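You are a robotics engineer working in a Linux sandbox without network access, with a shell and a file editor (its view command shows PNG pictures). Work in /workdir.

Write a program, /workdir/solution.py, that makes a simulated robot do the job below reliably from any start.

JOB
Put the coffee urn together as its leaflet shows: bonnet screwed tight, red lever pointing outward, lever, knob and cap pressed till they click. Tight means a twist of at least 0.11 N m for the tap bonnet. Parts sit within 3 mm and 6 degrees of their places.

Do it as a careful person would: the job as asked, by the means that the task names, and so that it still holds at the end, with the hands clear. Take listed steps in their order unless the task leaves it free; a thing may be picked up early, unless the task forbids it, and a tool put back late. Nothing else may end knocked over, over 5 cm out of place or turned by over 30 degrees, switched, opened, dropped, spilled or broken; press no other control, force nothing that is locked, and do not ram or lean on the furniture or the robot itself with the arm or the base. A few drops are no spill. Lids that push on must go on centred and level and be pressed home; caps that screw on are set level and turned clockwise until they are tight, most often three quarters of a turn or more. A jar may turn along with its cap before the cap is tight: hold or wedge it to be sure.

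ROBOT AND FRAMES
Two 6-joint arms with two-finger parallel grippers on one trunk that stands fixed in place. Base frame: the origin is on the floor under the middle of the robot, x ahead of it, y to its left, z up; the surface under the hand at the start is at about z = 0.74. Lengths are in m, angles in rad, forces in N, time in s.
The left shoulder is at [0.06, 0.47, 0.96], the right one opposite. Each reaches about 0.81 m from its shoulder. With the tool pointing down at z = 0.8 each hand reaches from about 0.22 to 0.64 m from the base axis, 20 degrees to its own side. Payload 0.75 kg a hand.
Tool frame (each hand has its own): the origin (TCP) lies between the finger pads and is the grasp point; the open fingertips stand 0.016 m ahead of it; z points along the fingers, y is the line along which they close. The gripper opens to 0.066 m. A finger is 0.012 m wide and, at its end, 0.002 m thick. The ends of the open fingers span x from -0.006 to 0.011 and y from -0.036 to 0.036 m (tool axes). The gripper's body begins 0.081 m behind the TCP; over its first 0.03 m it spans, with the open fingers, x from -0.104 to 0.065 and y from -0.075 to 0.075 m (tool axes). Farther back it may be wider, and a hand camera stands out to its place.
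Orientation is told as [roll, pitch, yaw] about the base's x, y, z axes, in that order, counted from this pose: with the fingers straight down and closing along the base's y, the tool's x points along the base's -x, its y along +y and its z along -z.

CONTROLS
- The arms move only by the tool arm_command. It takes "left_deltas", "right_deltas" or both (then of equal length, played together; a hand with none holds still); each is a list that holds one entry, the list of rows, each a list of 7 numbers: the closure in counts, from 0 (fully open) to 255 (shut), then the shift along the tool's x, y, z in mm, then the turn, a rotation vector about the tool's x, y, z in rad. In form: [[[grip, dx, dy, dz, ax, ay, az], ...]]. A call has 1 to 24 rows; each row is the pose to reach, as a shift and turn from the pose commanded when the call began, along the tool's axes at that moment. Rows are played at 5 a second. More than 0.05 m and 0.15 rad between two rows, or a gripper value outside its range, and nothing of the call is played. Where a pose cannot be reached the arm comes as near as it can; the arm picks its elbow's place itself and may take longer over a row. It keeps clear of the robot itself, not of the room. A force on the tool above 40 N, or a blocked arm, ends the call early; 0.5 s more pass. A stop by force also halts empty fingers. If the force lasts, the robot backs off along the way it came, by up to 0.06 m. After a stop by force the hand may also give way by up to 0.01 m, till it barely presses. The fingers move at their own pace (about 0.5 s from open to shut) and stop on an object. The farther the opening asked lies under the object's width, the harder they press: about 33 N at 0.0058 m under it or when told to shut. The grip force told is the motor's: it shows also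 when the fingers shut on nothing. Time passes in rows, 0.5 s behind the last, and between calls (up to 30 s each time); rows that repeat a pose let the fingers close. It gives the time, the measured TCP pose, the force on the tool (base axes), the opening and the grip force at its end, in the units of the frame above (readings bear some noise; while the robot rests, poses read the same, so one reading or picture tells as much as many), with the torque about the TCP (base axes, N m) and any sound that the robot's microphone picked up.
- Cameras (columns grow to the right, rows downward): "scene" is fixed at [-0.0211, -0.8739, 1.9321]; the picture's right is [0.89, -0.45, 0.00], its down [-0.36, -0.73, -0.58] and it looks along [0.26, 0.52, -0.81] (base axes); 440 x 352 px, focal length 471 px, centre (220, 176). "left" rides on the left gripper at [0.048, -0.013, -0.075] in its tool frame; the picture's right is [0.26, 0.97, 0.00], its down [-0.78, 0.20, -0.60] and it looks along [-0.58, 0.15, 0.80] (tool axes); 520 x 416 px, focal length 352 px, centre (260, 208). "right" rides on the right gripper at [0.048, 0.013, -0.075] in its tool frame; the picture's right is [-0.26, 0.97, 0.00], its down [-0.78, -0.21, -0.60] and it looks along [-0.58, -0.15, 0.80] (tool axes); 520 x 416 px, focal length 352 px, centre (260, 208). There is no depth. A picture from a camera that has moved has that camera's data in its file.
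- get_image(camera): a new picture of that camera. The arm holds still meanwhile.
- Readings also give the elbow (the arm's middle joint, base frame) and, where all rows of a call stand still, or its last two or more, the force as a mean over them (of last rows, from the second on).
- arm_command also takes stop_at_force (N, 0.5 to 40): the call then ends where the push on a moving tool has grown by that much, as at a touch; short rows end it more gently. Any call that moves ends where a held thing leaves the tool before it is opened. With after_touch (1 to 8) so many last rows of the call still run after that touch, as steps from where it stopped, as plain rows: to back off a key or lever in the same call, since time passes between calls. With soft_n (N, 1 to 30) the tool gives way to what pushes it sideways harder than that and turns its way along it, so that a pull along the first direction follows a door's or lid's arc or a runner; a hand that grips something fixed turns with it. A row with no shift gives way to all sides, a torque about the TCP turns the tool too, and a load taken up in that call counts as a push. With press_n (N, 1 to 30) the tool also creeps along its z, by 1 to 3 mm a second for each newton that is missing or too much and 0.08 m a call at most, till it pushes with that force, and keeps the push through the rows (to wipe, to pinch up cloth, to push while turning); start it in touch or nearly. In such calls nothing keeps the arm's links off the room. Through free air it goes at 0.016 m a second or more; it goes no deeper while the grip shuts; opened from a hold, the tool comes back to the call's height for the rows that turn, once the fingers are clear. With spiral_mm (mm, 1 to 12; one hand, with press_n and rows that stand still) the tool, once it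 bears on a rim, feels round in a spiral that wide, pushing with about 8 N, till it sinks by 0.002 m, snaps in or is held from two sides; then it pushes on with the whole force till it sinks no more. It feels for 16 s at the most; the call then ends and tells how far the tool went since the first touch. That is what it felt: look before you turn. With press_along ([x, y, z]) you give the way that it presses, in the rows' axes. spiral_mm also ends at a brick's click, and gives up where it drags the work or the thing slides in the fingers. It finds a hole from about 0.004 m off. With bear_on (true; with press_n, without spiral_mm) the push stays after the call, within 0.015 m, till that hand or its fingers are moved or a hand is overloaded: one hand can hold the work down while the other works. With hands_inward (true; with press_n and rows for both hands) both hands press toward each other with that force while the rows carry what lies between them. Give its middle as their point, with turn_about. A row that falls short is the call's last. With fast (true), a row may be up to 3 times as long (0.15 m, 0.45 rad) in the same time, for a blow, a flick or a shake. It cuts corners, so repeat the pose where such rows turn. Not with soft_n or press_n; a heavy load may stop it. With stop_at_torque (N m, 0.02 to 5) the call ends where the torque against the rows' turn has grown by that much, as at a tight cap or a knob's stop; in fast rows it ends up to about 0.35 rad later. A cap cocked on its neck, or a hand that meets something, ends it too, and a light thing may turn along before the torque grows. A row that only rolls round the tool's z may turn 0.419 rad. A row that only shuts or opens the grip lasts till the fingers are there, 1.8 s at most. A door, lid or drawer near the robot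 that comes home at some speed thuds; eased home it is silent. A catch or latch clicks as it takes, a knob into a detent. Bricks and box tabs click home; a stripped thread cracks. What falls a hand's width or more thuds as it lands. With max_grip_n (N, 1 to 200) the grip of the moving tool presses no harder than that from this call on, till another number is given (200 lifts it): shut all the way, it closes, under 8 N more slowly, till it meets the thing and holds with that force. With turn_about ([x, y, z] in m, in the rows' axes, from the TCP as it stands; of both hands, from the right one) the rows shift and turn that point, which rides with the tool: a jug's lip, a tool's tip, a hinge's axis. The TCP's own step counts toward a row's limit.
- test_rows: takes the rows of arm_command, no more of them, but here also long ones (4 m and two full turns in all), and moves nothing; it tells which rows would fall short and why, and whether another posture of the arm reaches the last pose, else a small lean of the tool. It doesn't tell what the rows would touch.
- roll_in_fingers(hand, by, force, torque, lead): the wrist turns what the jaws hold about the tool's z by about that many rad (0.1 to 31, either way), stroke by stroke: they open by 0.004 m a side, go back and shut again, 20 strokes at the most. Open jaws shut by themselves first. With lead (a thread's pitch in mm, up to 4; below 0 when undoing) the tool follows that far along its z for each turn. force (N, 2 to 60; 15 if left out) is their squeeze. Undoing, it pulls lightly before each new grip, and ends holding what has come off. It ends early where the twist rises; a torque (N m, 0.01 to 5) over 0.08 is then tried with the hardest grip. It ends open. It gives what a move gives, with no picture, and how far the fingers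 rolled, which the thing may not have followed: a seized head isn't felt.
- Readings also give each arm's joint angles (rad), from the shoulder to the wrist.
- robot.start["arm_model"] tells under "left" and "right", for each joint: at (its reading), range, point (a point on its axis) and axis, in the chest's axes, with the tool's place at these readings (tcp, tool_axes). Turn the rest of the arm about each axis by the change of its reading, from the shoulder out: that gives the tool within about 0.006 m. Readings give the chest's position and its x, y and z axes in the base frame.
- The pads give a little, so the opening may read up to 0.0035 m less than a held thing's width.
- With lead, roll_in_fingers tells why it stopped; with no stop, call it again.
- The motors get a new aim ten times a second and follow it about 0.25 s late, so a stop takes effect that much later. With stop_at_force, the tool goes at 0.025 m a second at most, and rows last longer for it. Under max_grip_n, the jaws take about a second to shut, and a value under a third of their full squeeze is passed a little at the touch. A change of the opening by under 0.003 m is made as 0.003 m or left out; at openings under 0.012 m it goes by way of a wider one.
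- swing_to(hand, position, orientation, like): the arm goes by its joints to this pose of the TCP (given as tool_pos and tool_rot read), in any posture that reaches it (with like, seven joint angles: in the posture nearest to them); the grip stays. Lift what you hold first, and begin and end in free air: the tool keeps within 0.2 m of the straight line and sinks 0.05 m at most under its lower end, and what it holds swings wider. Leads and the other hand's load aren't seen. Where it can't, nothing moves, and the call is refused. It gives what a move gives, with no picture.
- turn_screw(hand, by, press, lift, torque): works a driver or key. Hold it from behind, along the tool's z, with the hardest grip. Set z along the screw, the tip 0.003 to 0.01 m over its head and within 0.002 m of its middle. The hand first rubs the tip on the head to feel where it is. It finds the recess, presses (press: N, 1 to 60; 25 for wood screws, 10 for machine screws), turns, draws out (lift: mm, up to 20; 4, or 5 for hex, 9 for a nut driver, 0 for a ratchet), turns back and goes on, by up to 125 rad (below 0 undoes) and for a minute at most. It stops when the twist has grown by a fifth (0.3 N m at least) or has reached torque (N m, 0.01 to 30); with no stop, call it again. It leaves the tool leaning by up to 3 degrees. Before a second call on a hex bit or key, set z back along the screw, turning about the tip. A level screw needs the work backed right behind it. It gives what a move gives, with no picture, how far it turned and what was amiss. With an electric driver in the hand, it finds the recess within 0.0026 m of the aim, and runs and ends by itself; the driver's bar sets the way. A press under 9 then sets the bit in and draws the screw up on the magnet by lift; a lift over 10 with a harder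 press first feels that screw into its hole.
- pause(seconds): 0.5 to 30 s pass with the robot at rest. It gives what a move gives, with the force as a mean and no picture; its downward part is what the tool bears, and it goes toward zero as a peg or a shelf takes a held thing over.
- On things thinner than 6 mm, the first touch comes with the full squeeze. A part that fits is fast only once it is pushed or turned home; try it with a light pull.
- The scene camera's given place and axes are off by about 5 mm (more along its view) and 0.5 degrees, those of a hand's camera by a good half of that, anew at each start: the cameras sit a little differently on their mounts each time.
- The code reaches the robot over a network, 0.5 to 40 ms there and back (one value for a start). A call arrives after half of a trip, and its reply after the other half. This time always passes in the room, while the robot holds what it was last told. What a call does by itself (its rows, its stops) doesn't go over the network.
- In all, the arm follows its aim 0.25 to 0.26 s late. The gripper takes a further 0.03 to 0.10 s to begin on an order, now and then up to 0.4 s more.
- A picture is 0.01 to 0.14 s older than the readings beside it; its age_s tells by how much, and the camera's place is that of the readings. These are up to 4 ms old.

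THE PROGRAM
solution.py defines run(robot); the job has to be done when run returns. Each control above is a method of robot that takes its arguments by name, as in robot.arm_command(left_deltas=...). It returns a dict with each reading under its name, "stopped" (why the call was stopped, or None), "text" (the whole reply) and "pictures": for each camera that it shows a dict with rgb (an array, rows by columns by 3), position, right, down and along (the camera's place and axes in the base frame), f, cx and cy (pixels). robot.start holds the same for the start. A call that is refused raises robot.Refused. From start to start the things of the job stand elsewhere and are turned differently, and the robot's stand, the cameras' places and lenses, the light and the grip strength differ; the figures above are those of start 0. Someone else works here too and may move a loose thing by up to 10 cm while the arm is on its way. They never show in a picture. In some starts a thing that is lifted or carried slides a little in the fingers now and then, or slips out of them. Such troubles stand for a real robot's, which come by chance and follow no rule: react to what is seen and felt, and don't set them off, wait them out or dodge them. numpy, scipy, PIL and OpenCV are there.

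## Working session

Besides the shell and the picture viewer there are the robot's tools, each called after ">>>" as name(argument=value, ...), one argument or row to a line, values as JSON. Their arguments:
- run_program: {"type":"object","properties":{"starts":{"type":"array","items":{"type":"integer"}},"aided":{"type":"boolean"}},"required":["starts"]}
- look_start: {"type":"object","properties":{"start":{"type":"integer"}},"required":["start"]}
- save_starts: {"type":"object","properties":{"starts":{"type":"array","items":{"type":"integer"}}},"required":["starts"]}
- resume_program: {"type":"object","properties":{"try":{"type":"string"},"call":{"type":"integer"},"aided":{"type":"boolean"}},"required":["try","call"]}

Start 0 reads:
t: 0.0
left_tool_pos: [0.3382, 0.0988, 0.9807]
left_tool_rot: [0.012, 0.012, -0.003]
left_contact_force: [0.3, -0.4, 0.5]
left_wrist_torque: [-0.02, -0.02, 0.02]
left_gripper_width: 0.066
left_grasp_force: 0.0
left_joint angles: [0.927, 0.391, 0.0, 1.293, 0.002, 1.475, 0.923]
left_elbow: [0.1619, 0.3342, 1.215]
right_tool_pos: [0.3662, -0.2002, 1.0289]
right_tool_rot: [-0.01, 0.01, 0.005]
right_contact_force: [0.7, 0.4, 0.2]
right_wrist_torque: [0.03, 0.04, -0.02]
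right_gripper_width: 0.066
right_grasp_force: 0.0
right_joint angles: [0.723, 0.178, 0.0, 1.447, 0.0, 1.532, 0.716]
right_elbow: [0.1441, -0.3961, 1.2449]
chest position: [0.0002, 0.0001, 0.96]
chest axes: [[1.0, 0.0, 0.0], [0.0, 1.0, 0.0], [0.0, 0.0, 1.0]]
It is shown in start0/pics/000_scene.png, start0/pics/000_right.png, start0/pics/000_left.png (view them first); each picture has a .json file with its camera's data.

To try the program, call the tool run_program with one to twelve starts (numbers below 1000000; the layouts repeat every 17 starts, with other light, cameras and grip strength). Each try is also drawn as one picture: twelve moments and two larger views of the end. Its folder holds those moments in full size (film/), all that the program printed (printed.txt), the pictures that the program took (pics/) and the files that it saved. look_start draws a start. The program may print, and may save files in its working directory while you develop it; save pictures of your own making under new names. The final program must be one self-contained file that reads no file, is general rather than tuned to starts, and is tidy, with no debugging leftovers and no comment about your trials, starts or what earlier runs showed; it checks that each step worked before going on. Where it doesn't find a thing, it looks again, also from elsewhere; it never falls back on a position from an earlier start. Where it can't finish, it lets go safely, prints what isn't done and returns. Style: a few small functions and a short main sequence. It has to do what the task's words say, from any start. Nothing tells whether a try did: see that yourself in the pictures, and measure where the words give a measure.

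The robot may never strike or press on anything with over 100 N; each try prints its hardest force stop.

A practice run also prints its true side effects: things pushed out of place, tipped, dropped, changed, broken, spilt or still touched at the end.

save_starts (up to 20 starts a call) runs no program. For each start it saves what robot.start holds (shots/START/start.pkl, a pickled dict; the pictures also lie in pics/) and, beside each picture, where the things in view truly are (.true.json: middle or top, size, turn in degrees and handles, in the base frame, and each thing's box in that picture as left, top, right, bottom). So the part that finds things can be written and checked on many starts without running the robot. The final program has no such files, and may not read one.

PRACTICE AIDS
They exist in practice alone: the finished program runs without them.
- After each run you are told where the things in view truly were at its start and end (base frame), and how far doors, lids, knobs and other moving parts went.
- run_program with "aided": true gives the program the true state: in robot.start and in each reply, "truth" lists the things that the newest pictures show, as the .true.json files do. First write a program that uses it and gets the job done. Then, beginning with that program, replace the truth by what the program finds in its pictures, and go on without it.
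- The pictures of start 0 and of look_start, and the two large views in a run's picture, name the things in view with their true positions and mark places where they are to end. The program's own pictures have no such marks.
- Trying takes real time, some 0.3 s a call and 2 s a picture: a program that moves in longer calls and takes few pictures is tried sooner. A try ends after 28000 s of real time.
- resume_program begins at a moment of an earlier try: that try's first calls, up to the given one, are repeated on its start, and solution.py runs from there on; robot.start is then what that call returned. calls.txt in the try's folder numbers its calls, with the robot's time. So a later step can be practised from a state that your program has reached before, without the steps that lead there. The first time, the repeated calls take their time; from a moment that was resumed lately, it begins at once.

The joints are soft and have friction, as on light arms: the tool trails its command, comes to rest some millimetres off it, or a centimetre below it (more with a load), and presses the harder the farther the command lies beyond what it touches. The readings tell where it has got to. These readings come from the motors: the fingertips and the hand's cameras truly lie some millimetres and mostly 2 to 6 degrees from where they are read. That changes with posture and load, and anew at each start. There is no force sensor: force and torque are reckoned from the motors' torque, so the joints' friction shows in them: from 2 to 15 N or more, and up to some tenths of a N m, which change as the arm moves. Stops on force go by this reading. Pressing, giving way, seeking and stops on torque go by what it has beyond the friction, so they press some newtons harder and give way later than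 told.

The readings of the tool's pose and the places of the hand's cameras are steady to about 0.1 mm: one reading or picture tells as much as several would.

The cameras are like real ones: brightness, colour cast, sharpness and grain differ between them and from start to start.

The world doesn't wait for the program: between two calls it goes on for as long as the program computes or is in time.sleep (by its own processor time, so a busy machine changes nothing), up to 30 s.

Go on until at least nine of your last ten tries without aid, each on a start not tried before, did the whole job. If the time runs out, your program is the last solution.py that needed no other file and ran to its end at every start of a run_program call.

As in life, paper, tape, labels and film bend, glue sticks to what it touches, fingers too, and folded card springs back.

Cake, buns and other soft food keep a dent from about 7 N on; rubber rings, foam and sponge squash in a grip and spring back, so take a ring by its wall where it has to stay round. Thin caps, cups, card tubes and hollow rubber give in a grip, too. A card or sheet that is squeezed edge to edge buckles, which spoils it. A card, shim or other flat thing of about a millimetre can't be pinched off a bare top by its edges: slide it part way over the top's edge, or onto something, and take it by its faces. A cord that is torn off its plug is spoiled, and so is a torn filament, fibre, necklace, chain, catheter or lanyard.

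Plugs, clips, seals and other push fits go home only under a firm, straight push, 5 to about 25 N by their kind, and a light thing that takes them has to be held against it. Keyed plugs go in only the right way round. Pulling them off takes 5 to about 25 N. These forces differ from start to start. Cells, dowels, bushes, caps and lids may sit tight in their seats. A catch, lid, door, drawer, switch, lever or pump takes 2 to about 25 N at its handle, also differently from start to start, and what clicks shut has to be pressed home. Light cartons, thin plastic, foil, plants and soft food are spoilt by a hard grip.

```bash
cd /workdir; ls -laR . | head -50; cat start0/pics/*.json; nproc; free -g; python3 -V
```

```text
.:
total 16
drwxr-xr-x  4 agent agent 4096 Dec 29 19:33 .
drwxr-xr-x 22 root  root  4096 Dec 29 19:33 ..
drwxr-xr-x  2 agent agent 4096 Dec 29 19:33 pics
drwxr-xr-x  3 agent agent 4096 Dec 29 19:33 start0

./pics:
total 8
drwxr-xr-x 2 agent agent 4096 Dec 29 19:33 .
drwxr-xr-x 4 agent agent 4096 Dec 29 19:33 ..

./start0:
total 12
drwxr-xr-x 3 agent agent 4096 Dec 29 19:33 .
drwxr-xr-x 4 agent agent 4096 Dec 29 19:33 ..
drwxr-xr-x 2 agent agent 4096 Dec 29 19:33 pics

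./start0/pics:
total 836
drwxr-xr-x 2 agent agent   4096 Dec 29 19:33 .
drwxr-xr-x 3 agent agent   4096 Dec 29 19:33 ..
-rw-r--r-- 1 agent agent    198 Jan  1  1970 000_left.json
-rw-r--r-- 1 agent agent 252753 Jan  1  1970 000_left.png
-rw-r--r-- 1 agent agent    198 Jan  1  1970 000_right.json
-rw-r--r-- 1 agent agent 312978 Jan  1  1970 000_right.png
-rw-r--r-- 1 agent agent    199 Jan  1  1970 000_scene.json
-rw-r--r-- 1 agent agent 265577 Jan  1  1970 000_scene.png
{"position": [0.2907, 0.0848, 1.0562], "right": [-0.2515, 0.9677, 0.0157], "down": [0.7842, 0.1942, 0.5893], "along": [0.5673, 0.1606, -0.8078], "f": 352.3, "cx": 260.0, "cy": 208.0, "age_s": 0.102}{"position": [0.3196, -0.1868, 1.1038], "right": [0.2514, 0.9679, -0.0124], "down": [0.784, -0.1961, 0.589], "along": [0.5675, -0.1578, -0.808], "f": 352.3, "cx": 260.0, "cy": 208.0, "age_s": 0.101}{"position": [-0.0211, -0.8739, 1.9321], "right": [0.8943, -0.4474, 0.0], "down": [-0.3635, -0.7266, -0.583], "along": [0.2608, 0.5214, -0.8125], "f": 471.1, "cx": 220.0, "cy": 176.0, "age_s": 0.086}2
               total        used        free      shared  buff/cache   available
Mem:               3           0           3           0           0           3
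Swap:              0           0           0
Python 3.13.15
```

View /workdir/start0/pics/000_scene.png

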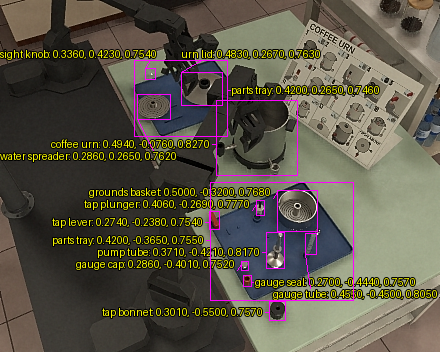

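View /workdir/start0/pics/000_right.png

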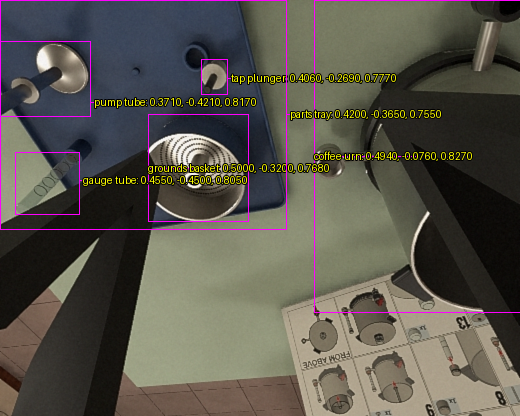

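View /workdir/start0/pics/000_left.png

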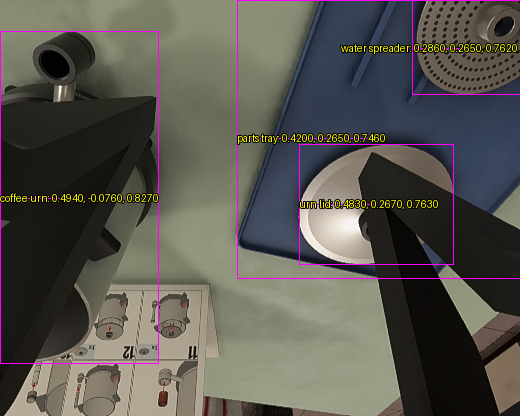

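>>> save_starts(
  starts=[0,1,2,3,4,5,6,7,8,9,10,11,12,13,14,15,16],
)

```text
shots/0: start.pkl, pics/000_scene.true.json, pics/000_right.true.json, pics/000_left.true.json
shots/1: start.pkl, pics/000_scene.true.json, pics/000_right.true.json, pics/000_left.true.json
shots/2: start.pkl, pics/000_scene.true.json, pics/000_right.true.json, pics/000_left.true.json
shots/3: start.pkl, pics/000_scene.true.json, pics/000_right.true.json, pics/000_left.true.json
shots/4: start.pkl, pics/000_scene.true.json, pics/000_right.true.json, pics/000_left.true.json
shots/5: start.pkl, pics/000_scene.true.json, pics/000_right.true.json, pics/000_left.true.json
shots/6: start.pkl, pics/000_scene.true.json, pics/000_right.true.json, pics/000_left.true.json
shots/7: start.pkl, pics/000_scene.true.json, pics/000_right.true.json, pics/000_left.true.json
shots/8: start.pkl, pics/000_scene.true.json, pics/000_right.true.json, pics/000_left.true.json
shots/9: start.pkl, pics/000_scene.true.json, pics/000_right.true.json, pics/000_left.true.json
shots/10: start.pkl, pics/000_scene.true.json, pics/000_right.true.json, pics/000_left.true.json
shots/11: start.pkl, pics/000_scene.true.json, pics/000_right.true.json, pics/000_left.true.json
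shots/12: start.pkl, pics/000_scene.true.json, pics/000_right.true.json, pics/000_left.true.json
shots/13: start.pkl, pics/000_scene.true.json, pics/000_right.true.json, pics/000_left.true.json
shots/14: start.pkl, pics/000_scene.true.json, pics/000_right.true.json, pics/000_left.true.json
shots/15: start.pkl, pics/000_scene.true.json, pics/000_right.true.json, pics/000_left.true.json
shots/16: start.pkl, pics/000_scene.true.json, pics/000_right.true.json, pics/000_left.true.json
```

>>> look_start(
  start=1,
)

```text
t: 0.0
left_tool_pos: [0.3385, 0.0988, 0.9811]
left_tool_rot: [0.012, 0.009, -0.005]
left_contact_force: [0.2, 0.1, 0.0]
left_wrist_torque: [0.0, -0.01, -0.02]
left_gripper_width: 0.066
left_grasp_force: 0.1
left_joint angles: [0.927, 0.389, 0.0, 1.295, 0.0, 1.473, 0.922]
left_elbow: [0.161, 0.335, 1.215]
right_tool_pos: [0.3573, -0.2145, 1.0457]
right_tool_rot: [-0.007, 0.012, 0.007]
right_contact_force: [-0.3, 0.1, -0.5]
right_wrist_torque: [0.0, 0.0, 0.04]
right_gripper_width: 0.066
right_grasp_force: 0.1
right_joint angles: [0.709, 0.12, 0.0, 1.468, 0.003, 1.567, 0.702]
right_elbow: [0.1321, -0.4079, 1.2512]
chest position: [0.0, -0.0, 0.9599]
chest axes: [[1.0, 0.0, 0.0], [0.0, 1.0, 0.0], [0.0, 0.0, 1.0]]
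pictures: runs/002_start1/pics/000_scene.png, runs/002_start1/pics/000_right.png, runs/002_start1/pics/000_left.png
```

```bash
cd /workdir; ls -R shots/0 runs; cat shots/0/pics/000_scene.true.json; echo; python3 -c "
import pickle
s=pickle.load(open('shots/0/start.pkl','rb'))
for k,v in s.items():
    if k!='pictures': print(k, v)
"
```

```text
runs:
002_start1

runs/002_start1:
pics

runs/002_start1/pics:
000_left.json
000_left.png
000_right.json
000_right.png
000_scene.json
000_scene.png

shots/0:
pics
start.pkl

shots/0/pics:
000_left.json
000_left.png
000_left.true.json
000_right.json
000_right.png
000_right.true.json
000_scene.json
000_scene.png
000_scene.true.json
{"time_s": 0.0, "things": [{"name": "coffee urn", "centre": [0.494, -0.076, 0.827], "size": [0.224, 0.238, 0.175], "yaw": -97.0, "tilt": 0, "foot_top_z": [0.74, 0.915], "box": [216, 100, 297, 175]}, {"name": "pump tube", "centre": [0.371, -0.421, 0.817], "size": [0.05, 0.05, 0.146], "yaw": 15.0, "tilt": 0, "foot_top_z": [0.744, 0.89], "box": [266, 232, 284, 268]}, {"name": "grounds basket", "centre": [0.5, -0.32, 0.768], "size": [0.11, 0.11, 0.048], "yaw": -90.0, "tilt": 0, "foot_top_z": [0.744, 0.792], "box": [277, 190, 317, 231]}, {"name": "water spreader", "centre": [0.286, 0.265, 0.762], "size": [0.114, 0.114, 0.019], "yaw": 107.0, "tilt": 1, "foot_top_z": [0.752, 0.773], "box": [137, 94, 170, 119]}, {"name": "urn lid", "centre": [0.483, 0.267, 0.763], "size": [0.166, 0.166, 0.039], "yaw": -113.0, "tilt": 0, "foot_top_z": [0.744, 0.783], "box": [181, 72, 222, 105]}, {"name": "tap plunger", "centre": [0.406, -0.269, 0.777], "size": [0.023, 0.023, 0.066], "yaw": -123.0, "tilt": 0, "foot_top_z": [0.744, 0.81], "box": [256, 200, 264, 215]}, {"name": "gauge seal", "centre": [0.27, -0.444, 0.757], "size":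 [0.02, 0.02, 0.027], "yaw": 33.0, "tilt": 0, "foot_top_z": [0.744, 0.771], "box": [243, 275, 251, 286]}, {"name": "gauge tube", "centre": [0.455, -0.45, 0.805], "size": [0.012, 0.012, 0.122], "yaw": -90.0, "tilt": 0, "foot_top_z": [0.744, 0.866], "box": [305, 233, 316, 254]}, {"name": "sight knob", "centre": [0.336, 0.423, 0.754], "size": [0.036, 0.036, 0.029], "yaw": -78.0, "tilt": 0, "foot_top_z": [0.74, 0.769], "box": [145, 68, 155, 79]}, {"name": "tap bonnet", "centre": [0.301, -0.55, 0.757], "size": [0.038, 0.038, 0.034], "yaw": -53.0, "tilt": 0, "foot_top_z": [0.74, 0.774], "box": [269, 301, 285, 320]}, {"name": "tap lever", "centre": [0.274, -0.238, 0.754], "size": [0.018, 0.051, 0.02], "yaw": 176.0, "tilt": 0, "foot_top_z": [0.744, 0.764], "box": [209, 211, 219, 229]}, {"name": "gauge cap", "centre": [0.286, -0.401, 0.752], "size": [0.02, 0.02, 0.017], "yaw": 6.0, "tilt": 0, "foot_top_z": [0.744, 0.761], "box": [241, 261, 248, 270]}, {"name": "parts tray", "centre": [0.42, 0.265, 0.746], "size": [0.265, 0.325, 0.013], "yaw": -90.0, "tilt": 0, "foot_top_z": [0.74, 0.753], "box": [134, 60, 227, 136]}, {"name": "parts tray", "centre": [0.42, -0.365, 0.755], "size": [0.265, 0.325, 0.03], "yaw": -90.0, "tilt": 0, "foot_top_z": [0.74, 0.77], "box": [210, 182, 353, 300]}]}
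stopped None
text t: 0.0
left_tool_pos: [0.3382, 0.0988, 0.9807]
left_tool_rot: [0.012, 0.012, -0.003]
left_contact_force: [0.3, -0.4, 0.5]
left_wrist_torque: [-0.02, -0.02, 0.02]
left_gripper_width: 0.066
left_grasp_force: 0.0
left_joint angles: [0.927, 0.391, 0.0, 1.293, 0.002, 1.475, 0.923]
left_elbow: [0.1619, 0.3342, 1.215]
right_tool_pos: [0.3662, -0.2002, 1.0289]
right_tool_rot: [-0.01, 0.01, 0.005]
right_contact_force: [0.7, 0.4, 0.2]
right_wrist_torque: [0.03, 0.04, -0.02]
right_gripper_width: 0.066
right_grasp_force: 0.0
right_joint angles: [0.723, 0.178, 0.0, 1.447, 0.0, 1.532, 0.716]
right_elbow: [0.1441, -0.3961, 1.2449]
chest position: [0.0002, 0.0001, 0.96]
chest axes: [[1.0, 0.0, 0.0], [0.0, 1.0, 0.0], [0.0, 0.0, 1.0]]
t 0.0
left_tool_pos [0.3382, 0.0988, 0.9807]
left_tool_rot [0.012, 0.012, -0.003]
left_contact_force [0.3, -0.4, 0.5]
left_wrist_torque [-0.02, -0.02, 0.02]
left_gripper_width 0.066
left_grasp_force 0.0
left_joint angles [0.927, 0.391, 0.0, 1.293, 0.002, 1.475, 0.923]
left_elbow [0.1619, 0.3342, 1.215]
right_tool_pos [0.3662, -0.2002, 1.0289]
right_tool_rot [-0.01, 0.01, 0.005]
right_contact_force [0.7, 0.4, 0.2]
right_wrist_torque [0.03, 0.04, -0.02]
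right_gripper_width 0.066
right_grasp_force 0.0
right_joint angles [0.723, 0.178, 0.0, 1.447, 0.0, 1.532, 0.716]
right_elbow [0.1441, -0.3961, 1.2449]
chest position [0.0002, 0.0001, 0.96]
chest axes [[1.0, 0.0, 0.0], [0.0, 1.0, 0.0], [0.0, 0.0, 1.0]]
arm_model {'left': {'at': [0.92712, 0.39113, 0.00017, 1.29399, 0.00175, 1.47428, 0.92276], 'range': [[-3.05433, 3.05433], [-1.81514, 1.22173], [0.0, 0.0], [0.03491, 3.10669], [-3.05433, 3.05433], [-1.8326, 2.19911], [-3.05433, 3.05433]], 'point': [[0.06, 0.47, -0.0481], [0.06, 0.47, 0.0], [0.06, 0.47, 0.0], [0.1617, 0.3345, 0.2546], [0.2809, 0.1755, 0.2318], [0.3405, 0.0961, 0.2204], [0.3392, 0.0974, 0.1157]], 'axis': [[0.0, 0.0, -1.0], [0.7999, 0.6001, 0.0], [0.0, 0.0, 0.0], [0.7999, 0.6001, 0.0], [-0.5962, 0.7947, 0.1141], [0.7998, 0.6002, -0.0018], [0.0121, -0.0131, 0.9998]], 'slides': [False, False, False, False, False, False, False], 'tcp': [0.3382, 0.0987, 0.0207], 'tool_axes': [[-0.9999, 0.0034, 0.0113], [0.0036, 0.9999, 0.0131], [-0.0113, 0.0131, -0.9999]]}, 'right': {'at': [0.72239, 0.17767, 0.0, 1.44723, 0.0007, 1.53205, 0.71593], 'range': [[-3.05433, 3.05433], [-1.81514, 1.22173], [0.0, 0.0], [0.03491, 3.10669], [-3.05433, 3.05433], [-1.8326, 2.19911], [-3.05433, 3.05433]], 'point': [[0.06, -0.47, -0.048], [0.06, -0.47, 0.0], [0.06, -0.47, 0.0], [0.1438, -0.3962, 0.2847], [0.2936, -0.2641, 0.2739], [0.3685, -0.1981, 0.2685], [0.3672, -0.1991, 0.1638]], 'axis': [[0.0, 0.0, 1.0], [-0.6612, 0.7502, 0.0], [0.0, 0.0, 0.0], [-0.6612, 0.7502, 0.0], [0.7491, 0.6602, -0.0541], [-0.6612, 0.7502, 0.0007], [-0.012, -0.0097, -0.9999]], 'slides': [False, False, False, False, False, False, False], 'tcp': [0.3662, -0.2001, 0.0688], 'tool_axes': [[-0.9999, -0.0056, 0.0113], [-0.0057, 0.9999, -0.0096], [-0.0112, -0.0097, -0.9999]]}}
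```

View /workdir/runs/002_start1/pics/000_scene.png

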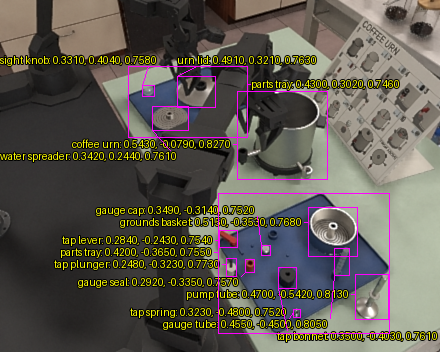

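```bash
cd /workdir; mkdir -p dev view; cat > dev/lst.py <<'E'
import json,glob,collections
T=collections.defaultdict(dict)
for s in range(17):
    for c in ['scene','left','right']:
        for t in json.load(open(f'shots/{s}/pics/000_{c}.true.json'))['things']:
            n=t['name']
            if n=='parts tray': n+=' L' if t['centre'][1]>0 else ' R'
            T[n][s]=t
for n in T:
    print(n)
    for s in sorted(T[n]):
        t=T[n][s]; print('  ',s,t['centre'],t['size'],t['yaw'],t['tilt'],t['foot_top_z'],{k:v for k,v in t.items() if k not in('name','centre','size','yaw','tilt','foot_top_z','box')})
E
python3 dev/lst.py
python3 -c "
from PIL import Image
for s in [0,1,2]:
    im=Image.open(f'shots/{s}/pics/000_scene.png'); im.resize((1320,1056),Image.LANCZOS).save(f'view/s{s}.png')
"
```

```text
coffee urn
   0 [0.494, -0.076, 0.827] [0.224, 0.238, 0.175] -97.0 0 [0.74, 0.915] {}
   1 [0.543, -0.079, 0.827] [0.224, 0.238, 0.175] -94.0 0 [0.74, 0.915] {}
   2 [0.417, -0.031, 0.827] [0.224, 0.238, 0.175] -98.0 0 [0.74, 0.915] {}
   3 [0.518, -0.118, 0.827] [0.224, 0.238, 0.175] -72.0 0 [0.74, 0.915] {}
   4 [0.509, 0.016, 0.827] [0.224, 0.238, 0.175] -93.0 0 [0.74, 0.915] {}
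   5 [0.536, -0.001, 0.827] [0.224, 0.238, 0.175] -94.0 0 [0.74, 0.915] {}
   6 [0.5, -0.106, 0.827] [0.224, 0.238, 0.175] -98.0 0 [0.74, 0.915] {}
   7 [0.531, -0.044, 0.827] [0.224, 0.238, 0.175] -92.0 0 [0.74, 0.915] {}
   8 [0.502, 0.02, 0.827] [0.224, 0.238, 0.175] -108.0 0 [0.74, 0.915] {}
   9 [0.508, -0.015, 0.827] [0.224, 0.238, 0.175] -109.0 0 [0.74, 0.915] {}
   10 [0.486, -0.009, 0.827] [0.224, 0.238, 0.175] -92.0 0 [0.74, 0.915] {}
   11 [0.496, 0.014, 0.827] [0.224, 0.238, 0.175] -107.0 0 [0.74, 0.915] {}
   12 [0.547, 0.093, 0.827] [0.224, 0.238, 0.175] -89.0 0 [0.74, 0.915] {}
   13 [0.556, 0.036, 0.827] [0.224, 0.238, 0.175] -89.0 0 [0.74, 0.915] {}
   14 [0.511, -0.061, 0.827] [0.224, 0.238, 0.175] -107.0 0 [0.74, 0.915] {}
   15 [0.55, -0.011, 0.827] [0.224, 0.238, 0.175] -104.0 0 [0.74, 0.915] {}
   16 [0.53, -0.079, 0.827] [0.224, 0.238, 0.175] -92.0 0 [0.74, 0.915] {}
pump tube
   0 [0.371, -0.421, 0.817] [0.05, 0.05, 0.146] 15.0 0 [0.744, 0.89] {}
   1 [0.47, -0.542, 0.813] [0.05, 0.05, 0.146] 136.0 0 [0.74, 0.886] {}
   2 [0.266, -0.442, 0.817] [0.05, 0.05, 0.146] 39.0 0 [0.744, 0.89] {}
   3 [0.551, -0.486, 0.817] [0.05, 0.05, 0.146] 40.0 0 [0.744, 0.89] {}
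   4 [0.39, -0.432, 0.813] [0.05, 0.05, 0.146] -167.0 0 [0.74, 0.886] {}
   5 [0.323, -0.41, 0.817] [0.05, 0.05, 0.146] 133.0 0 [0.744, 0.89] {}
   6 [0.482, -0.494, 0.817] [0.05, 0.05, 0.146] 108.0 0 [0.744, 0.89] {}
   7 [0.349, -0.468, 0.817] [0.05, 0.05, 0.146] -1.0 0 [0.744, 0.89] {}
   9 [0.587, -0.388, 0.817] [0.05, 0.05, 0.146] -175.0 0 [0.744, 0.89] {}
   10 [0.293, -0.365, 0.817] [0.05, 0.05, 0.146] 151.0 0 [0.744, 0.89] {}
   11 [0.57, -0.385, 0.817] [0.05, 0.05, 0.146] -90.0 0 [0.744, 0.89] {}
   12 [0.554, -0.34, 0.817] [0.05, 0.05, 0.146] -73.0 0 [0.744, 0.89] {}
   13 [0.648, -0.453, 0.813] [0.05, 0.05, 0.146] -124.0 0 [0.74, 0.886] {}
   14 [0.494, -0.544, 0.813] [0.05, 0.05, 0.146] 103.0 0 [0.74, 0.886] {}
   15 [0.376, -0.341, 0.817] [0.05, 0.05, 0.146] 72.0 0 [0.744, 0.89] {}
   16 [0.524, -0.451, 0.817] [0.05, 0.05, 0.146] 129.0 0 [0.744, 0.89] {}
grounds basket
   0 [0.5, -0.32, 0.768] [0.11, 0.11, 0.048] -90.0 0 [0.744, 0.792] {}
   1 [0.515, -0.353, 0.768] [0.11, 0.11, 0.048] 70.0 0 [0.744, 0.792] {}
   2 [0.45, -0.32, 0.768] [0.11, 0.11, 0.048] -90.0 0 [0.744, 0.792] {}
   3 [0.5, -0.37, 0.768] [0.11, 0.11, 0.048] -90.0 0 [0.744, 0.792] {}
   4 [0.5, -0.22, 0.768] [0.11, 0.11, 0.048] -90.0 0 [0.744, 0.792] {}
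   5 [0.5, -0.27, 0.768] [0.11, 0.11, 0.048] -90.0 0 [0.744, 0.792] {}
   6 [0.45, -0.37, 0.768] [0.11, 0.11, 0.048] -90.0 0 [0.744, 0.792] {}
   7 [0.481, -0.314, 0.768] [0.11, 0.11, 0.048] -4.0 0 [0.744, 0.792] {}
   8 [0.5, -0.27, 0.768] [0.11, 0.11, 0.048] -90.0 0 [0.744, 0.792] {}
   9 [0.532, -0.284, 0.768] [0.11, 0.11, 0.048] -176.0 0 [0.744, 0.792] {}
   10 [0.45, -0.32, 0.768] [0.11, 0.11, 0.048] -90.0 0 [0.744, 0.792] {}
   11 [0.55, -0.27, 0.768] [0.11, 0.11, 0.048] -90.0 0 [0.744, 0.792] {}
   12 [0.5, -0.22, 0.768] [0.11, 0.11, 0.048] -90.0 0 [0.744, 0.792] {}
   13 [0.537, -0.251, 0.768] [0.11, 0.11, 0.048] -89.0 0 [0.744, 0.792] {}
   14 [0.5, -0.32, 0.768] [0.11, 0.11, 0.048] -90.0 0 [0.744, 0.792] {}
   15 [0.55, -0.27, 0.768] [0.11, 0.11, 0.048] -90.0 0 [0.744, 0.792] {}
   16 [0.5, -0.32, 0.768] [0.11, 0.11, 0.048] -90.0 0 [0.744, 0.792] {}
water spreader
   0 [0.286, 0.265, 0.762] [0.114, 0.114, 0.019] 107.0 1 [0.752, 0.773] {}
   1 [0.342, 0.244, 0.761] [0.114, 0.114, 0.019] -86.0 0 [0.752, 0.771] {}
   2 [0.333, 0.241, 0.761] [0.114, 0.114, 0.019] -85.0 0 [0.752, 0.771] {}
   3 [0.36, 0.175, 0.761] [0.114, 0.114, 0.019] -82.0 0 [0.752, 0.771] {}
   4 [0.343, 0.399, 0.759] [0.114, 0.114, 0.019] -162.0 6 [0.743, 0.775] {}
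   5 [0.317, 0.294, 0.762] [0.114, 0.114, 0.019] -91.0 1 [0.752, 0.772] {}
   6 [0.279, 0.201, 0.761] [0.114, 0.114, 0.019] -93.0 0 [0.752, 0.771] {}
   7 [0.342, 0.245, 0.761] [0.114, 0.114, 0.019] -96.0 0 [0.752, 0.771] {}
   8 [0.39, 0.286, 0.761] [0.114, 0.114, 0.019] -72.0 0 [0.752, 0.771] {}
   9 [0.378, 0.263, 0.761] [0.114, 0.114, 0.019] -90.0 0 [0.752, 0.771] {}
   10 [0.307, 0.261, 0.762] [0.114, 0.114, 0.019] 104.0 1 [0.752, 0.772] {}
   11 [0.365, 0.327, 0.762] [0.114, 0.114, 0.019] 178.0 1 [0.752, 0.773] {}
   12 [0.295, 0.35, 0.762] [0.114, 0.114, 0.019] 25.0 1 [0.752, 0.773] {}
   13 [0.362, 0.357, 0.762] [0.114, 0.114, 0.019] 168.0 1 [0.752, 0.773] {}
   14 [0.288, 0.275, 0.762] [0.114, 0.114, 0.019] -39.0 1 [0.752, 0.773] {}
   15 [0.394, 0.332, 0.762] [0.114, 0.114, 0.019] 56.0 1 [0.752, 0.772] {}
   16 [0.305, 0.262, 0.762] [0.114, 0.114, 0.019] 15.0 1 [0.752, 0.772] {}
urn lid
   0 [0.483, 0.267, 0.763] [0.166, 0.166, 0.039] -113.0 0 [0.744, 0.783] {}
   1 [0.491, 0.321, 0.763] [0.166, 0.166, 0.039] -86.0 0 [0.744, 0.783] {}
   2 [0.48, 0.323, 0.763] [0.166, 0.166, 0.039] -85.0 0 [0.744, 0.783] {}
   3 [0.503, 0.263, 0.763] [0.166, 0.166, 0.039] -82.0 0 [0.744, 0.783] {}
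   4 [0.501, 0.441, 0.763] [0.166, 0.166, 0.039] -80.0 0 [0.744, 0.783] {}
   5 [0.515, 0.353, 0.763] [0.166, 0.166, 0.039] 55.0 0 [0.744, 0.783] {}
   6 [0.436, 0.26, 0.763] [0.166, 0.166, 0.039] -93.0 0 [0.744, 0.783] {}
   7 [0.503, 0.294, 0.763] [0.166, 0.166, 0.039] -96.0 0 [0.744, 0.783] {}
   8 [0.515, 0.397, 0.763] [0.166, 0.166, 0.039] -72.0 0 [0.744, 0.783] {}
   9 [0.532, 0.33, 0.763] [0.166, 0.166, 0.039] -90.0 0 [0.744, 0.783] {}
   10 [0.48, 0.342, 0.763] [0.166, 0.166, 0.039] -83.0 0 [0.744, 0.783] {}
   11 [0.566, 0.377, 0.763] [0.166, 0.166, 0.039] -89.0 0 [0.744, 0.783] {}
   12 [0.494, 0.423, 0.763] [0.166, 0.166, 0.039] -80.0 0 [0.744, 0.783] {}
   13 [0.589, 0.384, 0.764] [0.166, 0.166, 0.039] 8.0 0 [0.744, 0.784] {}
   14 [0.482, 0.28, 0.763] [0.166, 0.166, 0.039] -90.0 0 [0.744, 0.783] {}
   15 [0.576, 0.348, 0.763] [0.166, 0.166, 0.039] -93.0 0 [0.744, 0.783] {}
   16 [0.482, 0.28, 0.763] [0.166, 0.166, 0.039] -90.0 0 [0.744, 0.783] {}
tap plunger
   0 [0.406, -0.269, 0.777] [0.023, 0.023, 0.066] -123.0 0 [0.744, 0.81] {}
   1 [0.248, -0.323, 0.773] [0.023, 0.023, 0.066] -163.0 0 [0.74, 0.806] {}
   2 [0.196, -0.442, 0.773] [0.023, 0.023, 0.066] 166.0 0 [0.74, 0.806] {}
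   3 [0.39, -0.335, 0.777] [0.023, 0.023, 0.066] -90.0 0 [0.744, 0.81] {}
   4 [0.368, -0.176, 0.777] [0.023, 0.023, 0.066] -24.0 0 [0.744, 0.81] {}
   5 [0.408, -0.209, 0.777] [0.023, 0.023, 0.066] 90.0 0 [0.744, 0.81] {}
   6 [0.289, -0.32, 0.777] [0.023, 0.023, 0.066] -48.0 0 [0.744, 0.81] {}
   7 [0.246, -0.483, 0.773] [0.023, 0.023, 0.066] -143.0 0 [0.74, 0.806] {}
   8 [0.312, -0.197, 0.777] [0.023, 0.023, 0.066] -152.0 0 [0.744, 0.81] {}
   9 [0.44, -0.235, 0.777] [0.023, 0.023, 0.066] -90.0 0 [0.744, 0.81] {}
   10 [0.318, -0.276, 0.777] [0.023, 0.023, 0.066] -45.0 0 [0.744, 0.81] {}
   11 [0.645, -0.229, 0.773] [0.023, 0.023, 0.066] 57.0 0 [0.74, 0.806] {}
   12 [0.39, -0.185, 0.777] [0.023, 0.023, 0.066] -90.0 0 [0.744, 0.81] {}
   13 [0.298, -0.222, 0.773] [0.023, 0.023, 0.066] 107.0 0 [0.74, 0.806] {}
   14 [0.36, -0.263, 0.777] [0.023, 0.023, 0.066] -24.0 0 [0.744, 0.81] {}
   15 [0.353, -0.214, 0.777] [0.023, 0.023, 0.066] -97.0 0 [0.744, 0.81] {}
   16 [0.248, -0.351, 0.773] [0.023, 0.023, 0.066] -85.0 0 [0.74, 0.806] {}
gauge seal
   0 [0.27, -0.444, 0.757] [0.02, 0.02, 0.027] 33.0 0 [0.744, 0.771] {}
   1 [0.292, -0.335, 0.757] [0.02, 0.02, 0.027] 41.0 0 [0.744, 0.771] {}
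   2 [0.303, -0.324, 0.757] [0.02, 0.02, 0.027] 87.0 0 [0.744, 0.771] {}
   3 [0.367, -0.392, 0.757] [0.02, 0.02, 0.027] 71.0 0 [0.744, 0.771] {}
   4 [0.288, -0.345, 0.757] [0.02, 0.02, 0.027] -71.0 0 [0.744, 0.771] {}
   5 [0.46, -0.51, 0.753] [0.02, 0.02, 0.027] -84.0 0 [0.74, 0.767] {}
   6 [0.505, -0.58, 0.753] [0.02, 0.02, 0.027] -79.0 0 [0.74, 0.767] {}
   7 [0.411, -0.455, 0.757] [0.02, 0.02, 0.027] -177.0 0 [0.744, 0.771] {}
   9 [0.65, -0.327, 0.753] [0.02, 0.02, 0.027] 151.0 0 [0.74, 0.767] {}
   10 [0.344, -0.541, 0.753] [0.02, 0.02, 0.027] -130.0 0 [0.74, 0.767] {}
   11 [0.444, -0.419, 0.757] [0.02, 0.02, 0.027] 153.0 0 [0.744, 0.771] {}
   12 [0.596, -0.277, 0.753] [0.02, 0.02, 0.027] 52.0 0 [0.74, 0.767] {}
   13 [0.465, -0.372, 0.757] [0.02, 0.02, 0.027] 146.0 0 [0.744, 0.771] {}
   14 [0.381, -0.481, 0.757] [0.02, 0.02, 0.027] 10.0 0 [0.744, 0.771] {}
   15 [0.425, -0.479, 0.749] [0.02, 0.02, 0.027] 9.0 90 [0.736, 0.762] {}
   16 [0.404, -0.394, 0.757] [0.02, 0.02, 0.027] -36.0 0 [0.744, 0.771] {}
gauge tube
   0 [0.455, -0.45, 0.805] [0.012, 0.012, 0.122] -90.0 0 [0.744, 0.866] {}
   1 [0.455, -0.45, 0.805] [0.012, 0.012, 0.122] -90.0 0 [0.744, 0.866] {}
   2 [0.405, -0.45, 0.805] [0.012, 0.012, 0.122] -90.0 0 [0.744, 0.866] {}
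   3 [0.455, -0.5, 0.805] [0.012, 0.012, 0.122] -90.0 0 [0.744, 0.866] {}
   4 [0.455, -0.35, 0.805] [0.012, 0.012, 0.122] -90.0 0 [0.744, 0.866] {}
   5 [0.455, -0.4, 0.805] [0.012, 0.012, 0.122] -90.0 0 [0.744, 0.866] {}
   6 [0.405, -0.5, 0.805] [0.012, 0.012, 0.122] -90.0 0 [0.744, 0.866] {}
   7 [0.455, -0.45, 0.805] [0.012, 0.012, 0.122] -90.0 0 [0.744, 0.866] {}
   8 [0.455, -0.4, 0.805] [0.012, 0.012, 0.122] -90.0 0 [0.744, 0.866] {}
   10 [0.405, -0.45, 0.805] [0.012, 0.012, 0.122] -90.0 0 [0.744, 0.866] {}
   11 [0.505, -0.4, 0.805] [0.012, 0.012, 0.122] -90.0 0 [0.744, 0.866] {}
   12 [0.455, -0.35, 0.805] [0.012, 0.012, 0.122] -90.0 0 [0.744, 0.866] {}
   13 [0.505, -0.35, 0.805] [0.012, 0.012, 0.122] -90.0 0 [0.744, 0.866] {}
   14 [0.455, -0.45, 0.805] [0.012, 0.012, 0.122] -90.0 0 [0.744, 0.866] {}
   15 [0.505, -0.4, 0.805] [0.012, 0.012, 0.122] -90.0 0 [0.744, 0.866] {}
   16 [0.455, -0.45, 0.805] [0.012, 0.012, 0.122] -90.0 0 [0.744, 0.866] {}
sight knob
   0 [0.336, 0.423, 0.754] [0.036, 0.036, 0.029] -78.0 0 [0.74, 0.769] {}
   1 [0.331, 0.404, 0.758] [0.036, 0.036, 0.029] -12.0 0 [0.744, 0.773] {}
   2 [0.343, 0.4, 0.758] [0.036, 0.036, 0.029] -13.0 0 [0.744, 0.773] {}
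   3 [0.345, 0.28, 0.758] [0.036, 0.036, 0.029] -87.0 0 [0.744, 0.773] {}
   4 [0.294, 0.507, 0.758] [0.036, 0.036, 0.029] -99.0 0 [0.744, 0.773] {}
   5 [0.27, 0.461, 0.754] [0.036, 0.036, 0.029] 109.0 0 [0.74, 0.769] {}
   6 [0.247, 0.351, 0.758] [0.036, 0.036, 0.029] 55.0 0 [0.744, 0.773] {}
   7 [0.328, 0.383, 0.758] [0.036, 0.036, 0.029] 22.0 0 [0.744, 0.773] {}
   8 [0.36, 0.389, 0.758] [0.036, 0.036, 0.029] -173.0 0 [0.744, 0.773] {}
   10 [0.338, 0.372, 0.758] [0.036, 0.036, 0.029] -132.0 0 [0.744, 0.773] {}
   11 [0.424, 0.459, 0.758] [0.036, 0.036, 0.029] -156.0 0 [0.744, 0.773] {}
   12 [0.269, 0.517, 0.756] [0.036, 0.036, 0.029] 117.0 7 [0.739, 0.773] {}
   13 [0.371, 0.476, 0.758] [0.036, 0.036, 0.029] 11.0 0 [0.744, 0.773] {}
   14 [0.34, 0.413, 0.756] [0.036, 0.036, 0.029] -69.0 6 [0.739, 0.773] {}
   15 [0.422, 0.453, 0.758] [0.036, 0.036, 0.029] -126.0 0 [0.744, 0.773] {}
   16 [0.371, 0.425, 0.754] [0.036, 0.036, 0.029] 137.0 0 [0.74, 0.769] {}
tap bonnet
   0 [0.301, -0.55, 0.757] [0.038, 0.038, 0.034] -53.0 0 [0.74, 0.774] {}
   1 [0.35, -0.403, 0.761] [0.038, 0.038, 0.034] -54.0 0 [0.744, 0.778] {}
   2 [0.452, -0.536, 0.757] [0.038, 0.038, 0.034] -164.0 0 [0.74, 0.774] {}
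   3 [0.308, -0.587, 0.757] [0.038, 0.038, 0.034] 134.0 0 [0.74, 0.774] {}
   4 [0.295, -0.434, 0.757] [0.038, 0.038, 0.034] 95.0 0 [0.74, 0.774] {}
   5 [0.403, -0.355, 0.761] [0.038, 0.038, 0.034] 77.0 0 [0.744, 0.778] {}
   6 [0.26, -0.524, 0.761] [0.038, 0.038, 0.034] -103.0 0 [0.744, 0.778] {}
   7 [0.561, -0.543, 0.757] [0.038, 0.038, 0.034] -123.0 0 [0.74, 0.774] {}
   8 [0.304, -0.354, 0.761] [0.038, 0.038, 0.034] 70.0 0 [0.744, 0.778] {}
   9 [0.434, -0.502, 0.757] [0.038, 0.038, 0.034] 3.0 0 [0.74, 0.774] {}
   10 [0.251, -0.526, 0.757] [0.038, 0.038, 0.034] 152.0 0 [0.74, 0.774] {}
   11 [0.528, -0.486, 0.757] [0.038, 0.038, 0.034] 80.0 0 [0.74, 0.774] {}
   12 [0.294, -0.374, 0.761] [0.038, 0.038, 0.034] 111.0 0 [0.744, 0.778] {}
   13 [0.433, -0.281, 0.761] [0.038, 0.038, 0.034] 172.0 0 [0.744, 0.778] {}
   14 [0.324, -0.467, 0.761] [0.038, 0.038, 0.034] 85.0 0 [0.744, 0.778] {}
   15 [0.341, -0.415, 0.761] [0.038, 0.038, 0.034] 114.0 0 [0.744, 0.778] {}
   16 [0.391, -0.531, 0.757] [0.038, 0.038, 0.034] 65.0 0 [0.74, 0.774] {}
tap lever
   0 [0.274, -0.238, 0.754] [0.018, 0.051, 0.02] 176.0 0 [0.744, 0.764] {}
   1 [0.284, -0.243, 0.754] [0.018, 0.051, 0.02] -157.0 0 [0.744, 0.764] {}
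   2 [0.261, -0.287, 0.754] [0.018, 0.051, 0.02] -90.0 0 [0.744, 0.764] {}
   3 [0.254, -0.32, 0.753] [0.018, 0.051, 0.02] -80.0 26 [0.732, 0.773] {}
   4 [0.263, -0.156, 0.754] [0.018, 0.051, 0.02] -113.0 0 [0.744, 0.764] {}
   5 [0.311, -0.237, 0.754] [0.018, 0.051, 0.02] -90.0 0 [0.744, 0.764] {}
   6 [0.238, -0.286, 0.754] [0.018, 0.051, 0.02] 9.0 0 [0.744, 0.764] {}
   7 [0.251, -0.249, 0.753] [0.018, 0.051, 0.02] 49.0 9 [0.739, 0.767] {}
   8 [0.311, -0.237, 0.754] [0.018, 0.051, 0.02] -90.0 0 [0.744, 0.764] {}
   9 [0.294, -0.402, 0.748] [0.018, 0.051, 0.02] -7.0 15 [0.731, 0.764] {}
   10 [0.257, -0.264, 0.752] [0.018, 0.051, 0.02] 20.0 15 [0.735, 0.768] {}
   11 [0.351, -0.221, 0.752] [0.018, 0.051, 0.02] 79.0 15 [0.735, 0.768] {}
   12 [0.311, -0.187, 0.754] [0.018, 0.051, 0.02] -90.0 0 [0.744, 0.764] {}
   13 [0.33, -0.154, 0.754] [0.018, 0.051, 0.02] -88.0 0 [0.744, 0.764] {}
   14 [0.291, -0.239, 0.754] [0.018, 0.051, 0.02] 139.0 0 [0.744, 0.764] {}
   15 [0.314, -0.181, 0.754] [0.018, 0.051, 0.02] 4.0 9 [0.74, 0.768] {}
   16 [0.311, -0.287, 0.754] [0.018, 0.051, 0.02] -90.0 0 [0.744, 0.764] {}
gauge cap
   0 [0.286, -0.401, 0.752] [0.02, 0.02, 0.017] 6.0 0 [0.744, 0.761] {}
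   1 [0.349, -0.314, 0.752] [0.02, 0.02, 0.017] -73.0 0 [0.744, 0.761] {}
   2 [0.367, -0.306, 0.752] [0.02, 0.02, 0.017] -51.0 0 [0.744, 0.761] {}
   3 [0.389, -0.521, 0.752] [0.02, 0.02, 0.017] 160.0 0 [0.744, 0.761] {}
   4 [0.451, -0.459, 0.748] [0.02, 0.02, 0.017] 180.0 0 [0.74, 0.757] {}
   5 [0.402, -0.256, 0.752] [0.02, 0.02, 0.017] 47.0 0 [0.744, 0.761] {}
   6 [0.543, -0.524, 0.748] [0.02, 0.02, 0.017] -179.0 0 [0.74, 0.757] {}
   7 [0.286, -0.442, 0.752] [0.02, 0.02, 0.017] 178.0 0 [0.744, 0.761] {}
   8 [0.383, -0.285, 0.752] [0.02, 0.02, 0.017] -165.0 0 [0.744, 0.761] {}
   9 [0.439, -0.358, 0.752] [0.02, 0.02, 0.017] -60.0 0 [0.744, 0.761] {}
   10 [0.48, -0.528, 0.748] [0.02, 0.02, 0.017] -114.0 0 [0.74, 0.757] {}
   11 [0.422, -0.281, 0.752] [0.02, 0.02, 0.017] -127.0 0 [0.744, 0.761] {}
   12 [0.475, -0.385, 0.752] [0.02, 0.02, 0.017] 156.0 0 [0.744, 0.761] {}
   13 [0.405, -0.451, 0.748] [0.02, 0.02, 0.017] 175.0 0 [0.74, 0.757] {}
   14 [0.271, -0.455, 0.752] [0.02, 0.02, 0.017] 162.0 0 [0.744, 0.761] {}
   15 [0.492, -0.357, 0.752] [0.02, 0.02, 0.017] 52.0 0 [0.744, 0.761] {}
   16 [0.335, -0.354, 0.752] [0.02, 0.02, 0.017] -1.0 0 [0.744, 0.761] {}
parts tray L
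   0 [0.42, 0.265, 0.746] [0.265, 0.325, 0.013] -90.0 0 [0.74, 0.753] {}
   1 [0.43, 0.302, 0.746] [0.265, 0.325, 0.013] -86.0 0 [0.74, 0.753] {}
   2 [0.419, 0.302, 0.746] [0.265, 0.325, 0.013] -85.0 0 [0.74, 0.753] {}
   3 [0.444, 0.24, 0.746] [0.265, 0.325, 0.013] -82.0 0 [0.74, 0.753] {}
   4 [0.443, 0.415, 0.746] [0.265, 0.325, 0.013] -80.0 0 [0.74, 0.753] {}
   5 [0.453, 0.331, 0.746] [0.265, 0.325, 0.013] -93.0 0 [0.74, 0.753] {}
   6 [0.374, 0.248, 0.746] [0.265, 0.325, 0.013] -93.0 0 [0.74, 0.753] {}
   7 [0.439, 0.286, 0.746] [0.265, 0.325, 0.013] -96.0 0 [0.74, 0.753] {}
   8 [0.461, 0.364, 0.746] [0.265, 0.325, 0.013] -72.0 0 [0.74, 0.753] {}
   9 [0.47, 0.315, 0.746] [0.265, 0.325, 0.013] -90.0 0 [0.74, 0.753] {}
   10 [0.42, 0.32, 0.746] [0.265, 0.325, 0.013] -83.0 0 [0.74, 0.753] {}
   11 [0.504, 0.362, 0.746] [0.265, 0.325, 0.013] -89.0 0 [0.74, 0.753] {}
   12 [0.435, 0.397, 0.746] [0.265, 0.325, 0.013] -80.0 0 [0.74, 0.753] {}
   13 [0.508, 0.381, 0.746] [0.265, 0.325, 0.013] -94.0 0 [0.74, 0.753] {}
   14 [0.42, 0.265, 0.746] [0.265, 0.325, 0.013] -90.0 0 [0.74, 0.753] {}
   15 [0.513, 0.337, 0.746] [0.265, 0.325, 0.013] -93.0 0 [0.74, 0.753] {}
   16 [0.42, 0.265, 0.746] [0.265, 0.325, 0.013] -90.0 0 [0.74, 0.753] {}
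parts tray R
   0 [0.42, -0.365, 0.755] [0.265, 0.325, 0.03] -90.0 0 [0.74, 0.77] {}
   1 [0.42, -0.365, 0.755] [0.265, 0.325, 0.03] -90.0 0 [0.74, 0.77] {}
   2 [0.37, -0.365, 0.755] [0.265, 0.325, 0.03] -90.0 0 [0.74, 0.77] {}
   3 [0.42, -0.415, 0.755] [0.265, 0.325, 0.03] -90.0 0 [0.74, 0.77] {}
   4 [0.42, -0.265, 0.755] [0.265, 0.325, 0.03] -90.0 0 [0.74, 0.77] {}
   5 [0.42, -0.315, 0.755] [0.265, 0.325, 0.03] -90.0 0 [0.74, 0.77] {}
   6 [0.37, -0.415, 0.755] [0.265, 0.325, 0.03] -90.0 0 [0.74, 0.77] {}
   7 [0.42, -0.365, 0.755] [0.265, 0.325, 0.03] -90.0 0 [0.74, 0.77] {}
   8 [0.42, -0.315, 0.755] [0.265, 0.325, 0.03] -90.0 0 [0.74, 0.77] {}
   9 [0.47, -0.315, 0.755] [0.265, 0.325, 0.03] -90.0 0 [0.74, 0.77] {}
   10 [0.37, -0.365, 0.755] [0.265, 0.325, 0.03] -90.0 0 [0.74, 0.77] {}
   11 [0.47, -0.315, 0.755] [0.265, 0.325, 0.03] -90.0 0 [0.74, 0.77] {}
   12 [0.42, -0.265, 0.755] [0.265, 0.325, 0.03] -90.0 0 [0.74, 0.77] {}
   13 [0.47, -0.265, 0.755] [0.265, 0.325, 0.03] -90.0 0 [0.74, 0.77] {}
   14 [0.42, -0.365, 0.755] [0.265, 0.325, 0.03] -90.0 0 [0.74, 0.77] {}
   15 [0.47, -0.315, 0.755] [0.265, 0.325, 0.03] -90.0 0 [0.74, 0.77] {}
   16 [0.42, -0.365, 0.755] [0.265, 0.325, 0.03] -90.0 0 [0.74, 0.77] {}
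tap spring
   1 [0.323, -0.48, 0.752] [0.013, 0.013, 0.016] 121.0 0 [0.744, 0.76] {}
   3 [0.29, -0.446, 0.752] [0.013, 0.013, 0.016] -101.0 0 [0.744, 0.76] {}
   4 [0.319, -0.286, 0.752] [0.013, 0.013, 0.016] 114.0 0 [0.744, 0.76] {}
   6 [0.33, -0.49, 0.752] [0.013, 0.013, 0.016] -4.0 0 [0.744, 0.76] {}
   7 [0.428, -0.531, 0.748] [0.013, 0.013, 0.016] -157.0 0 [0.74, 0.756] {}
   8 [0.451, -0.438, 0.752] [0.013, 0.013, 0.016] -63.0 0 [0.744, 0.76] {}
   9 [0.356, -0.246, 0.752] [0.013, 0.013, 0.016] -172.0 0 [0.744, 0.76] {}
   10 [0.318, -0.432, 0.752] [0.013, 0.013, 0.016] -124.0 0 [0.744, 0.76] {}
   11 [0.397, -0.364, 0.752] [0.013, 0.013, 0.016] 60.0 0 [0.744, 0.76] {}
   12 [0.303, -0.308, 0.752] [0.013, 0.013, 0.016] 45.0 0 [0.744, 0.76] {}
   13 [0.621, -0.369, 0.752] [0.013, 0.013, 0.016] -16.0 0 [0.744, 0.76] {}
   14 [0.572, -0.403, 0.752] [0.013, 0.013, 0.016] 31.0 0 [0.744, 0.76] {}
   15 [0.458, -0.427, 0.752] [0.013, 0.013, 0.016] -1.0 0 [0.744, 0.76] {}
   16 [0.386, -0.434, 0.752] [0.013, 0.013, 0.016] -65.0 0 [0.744, 0.76] {}
```

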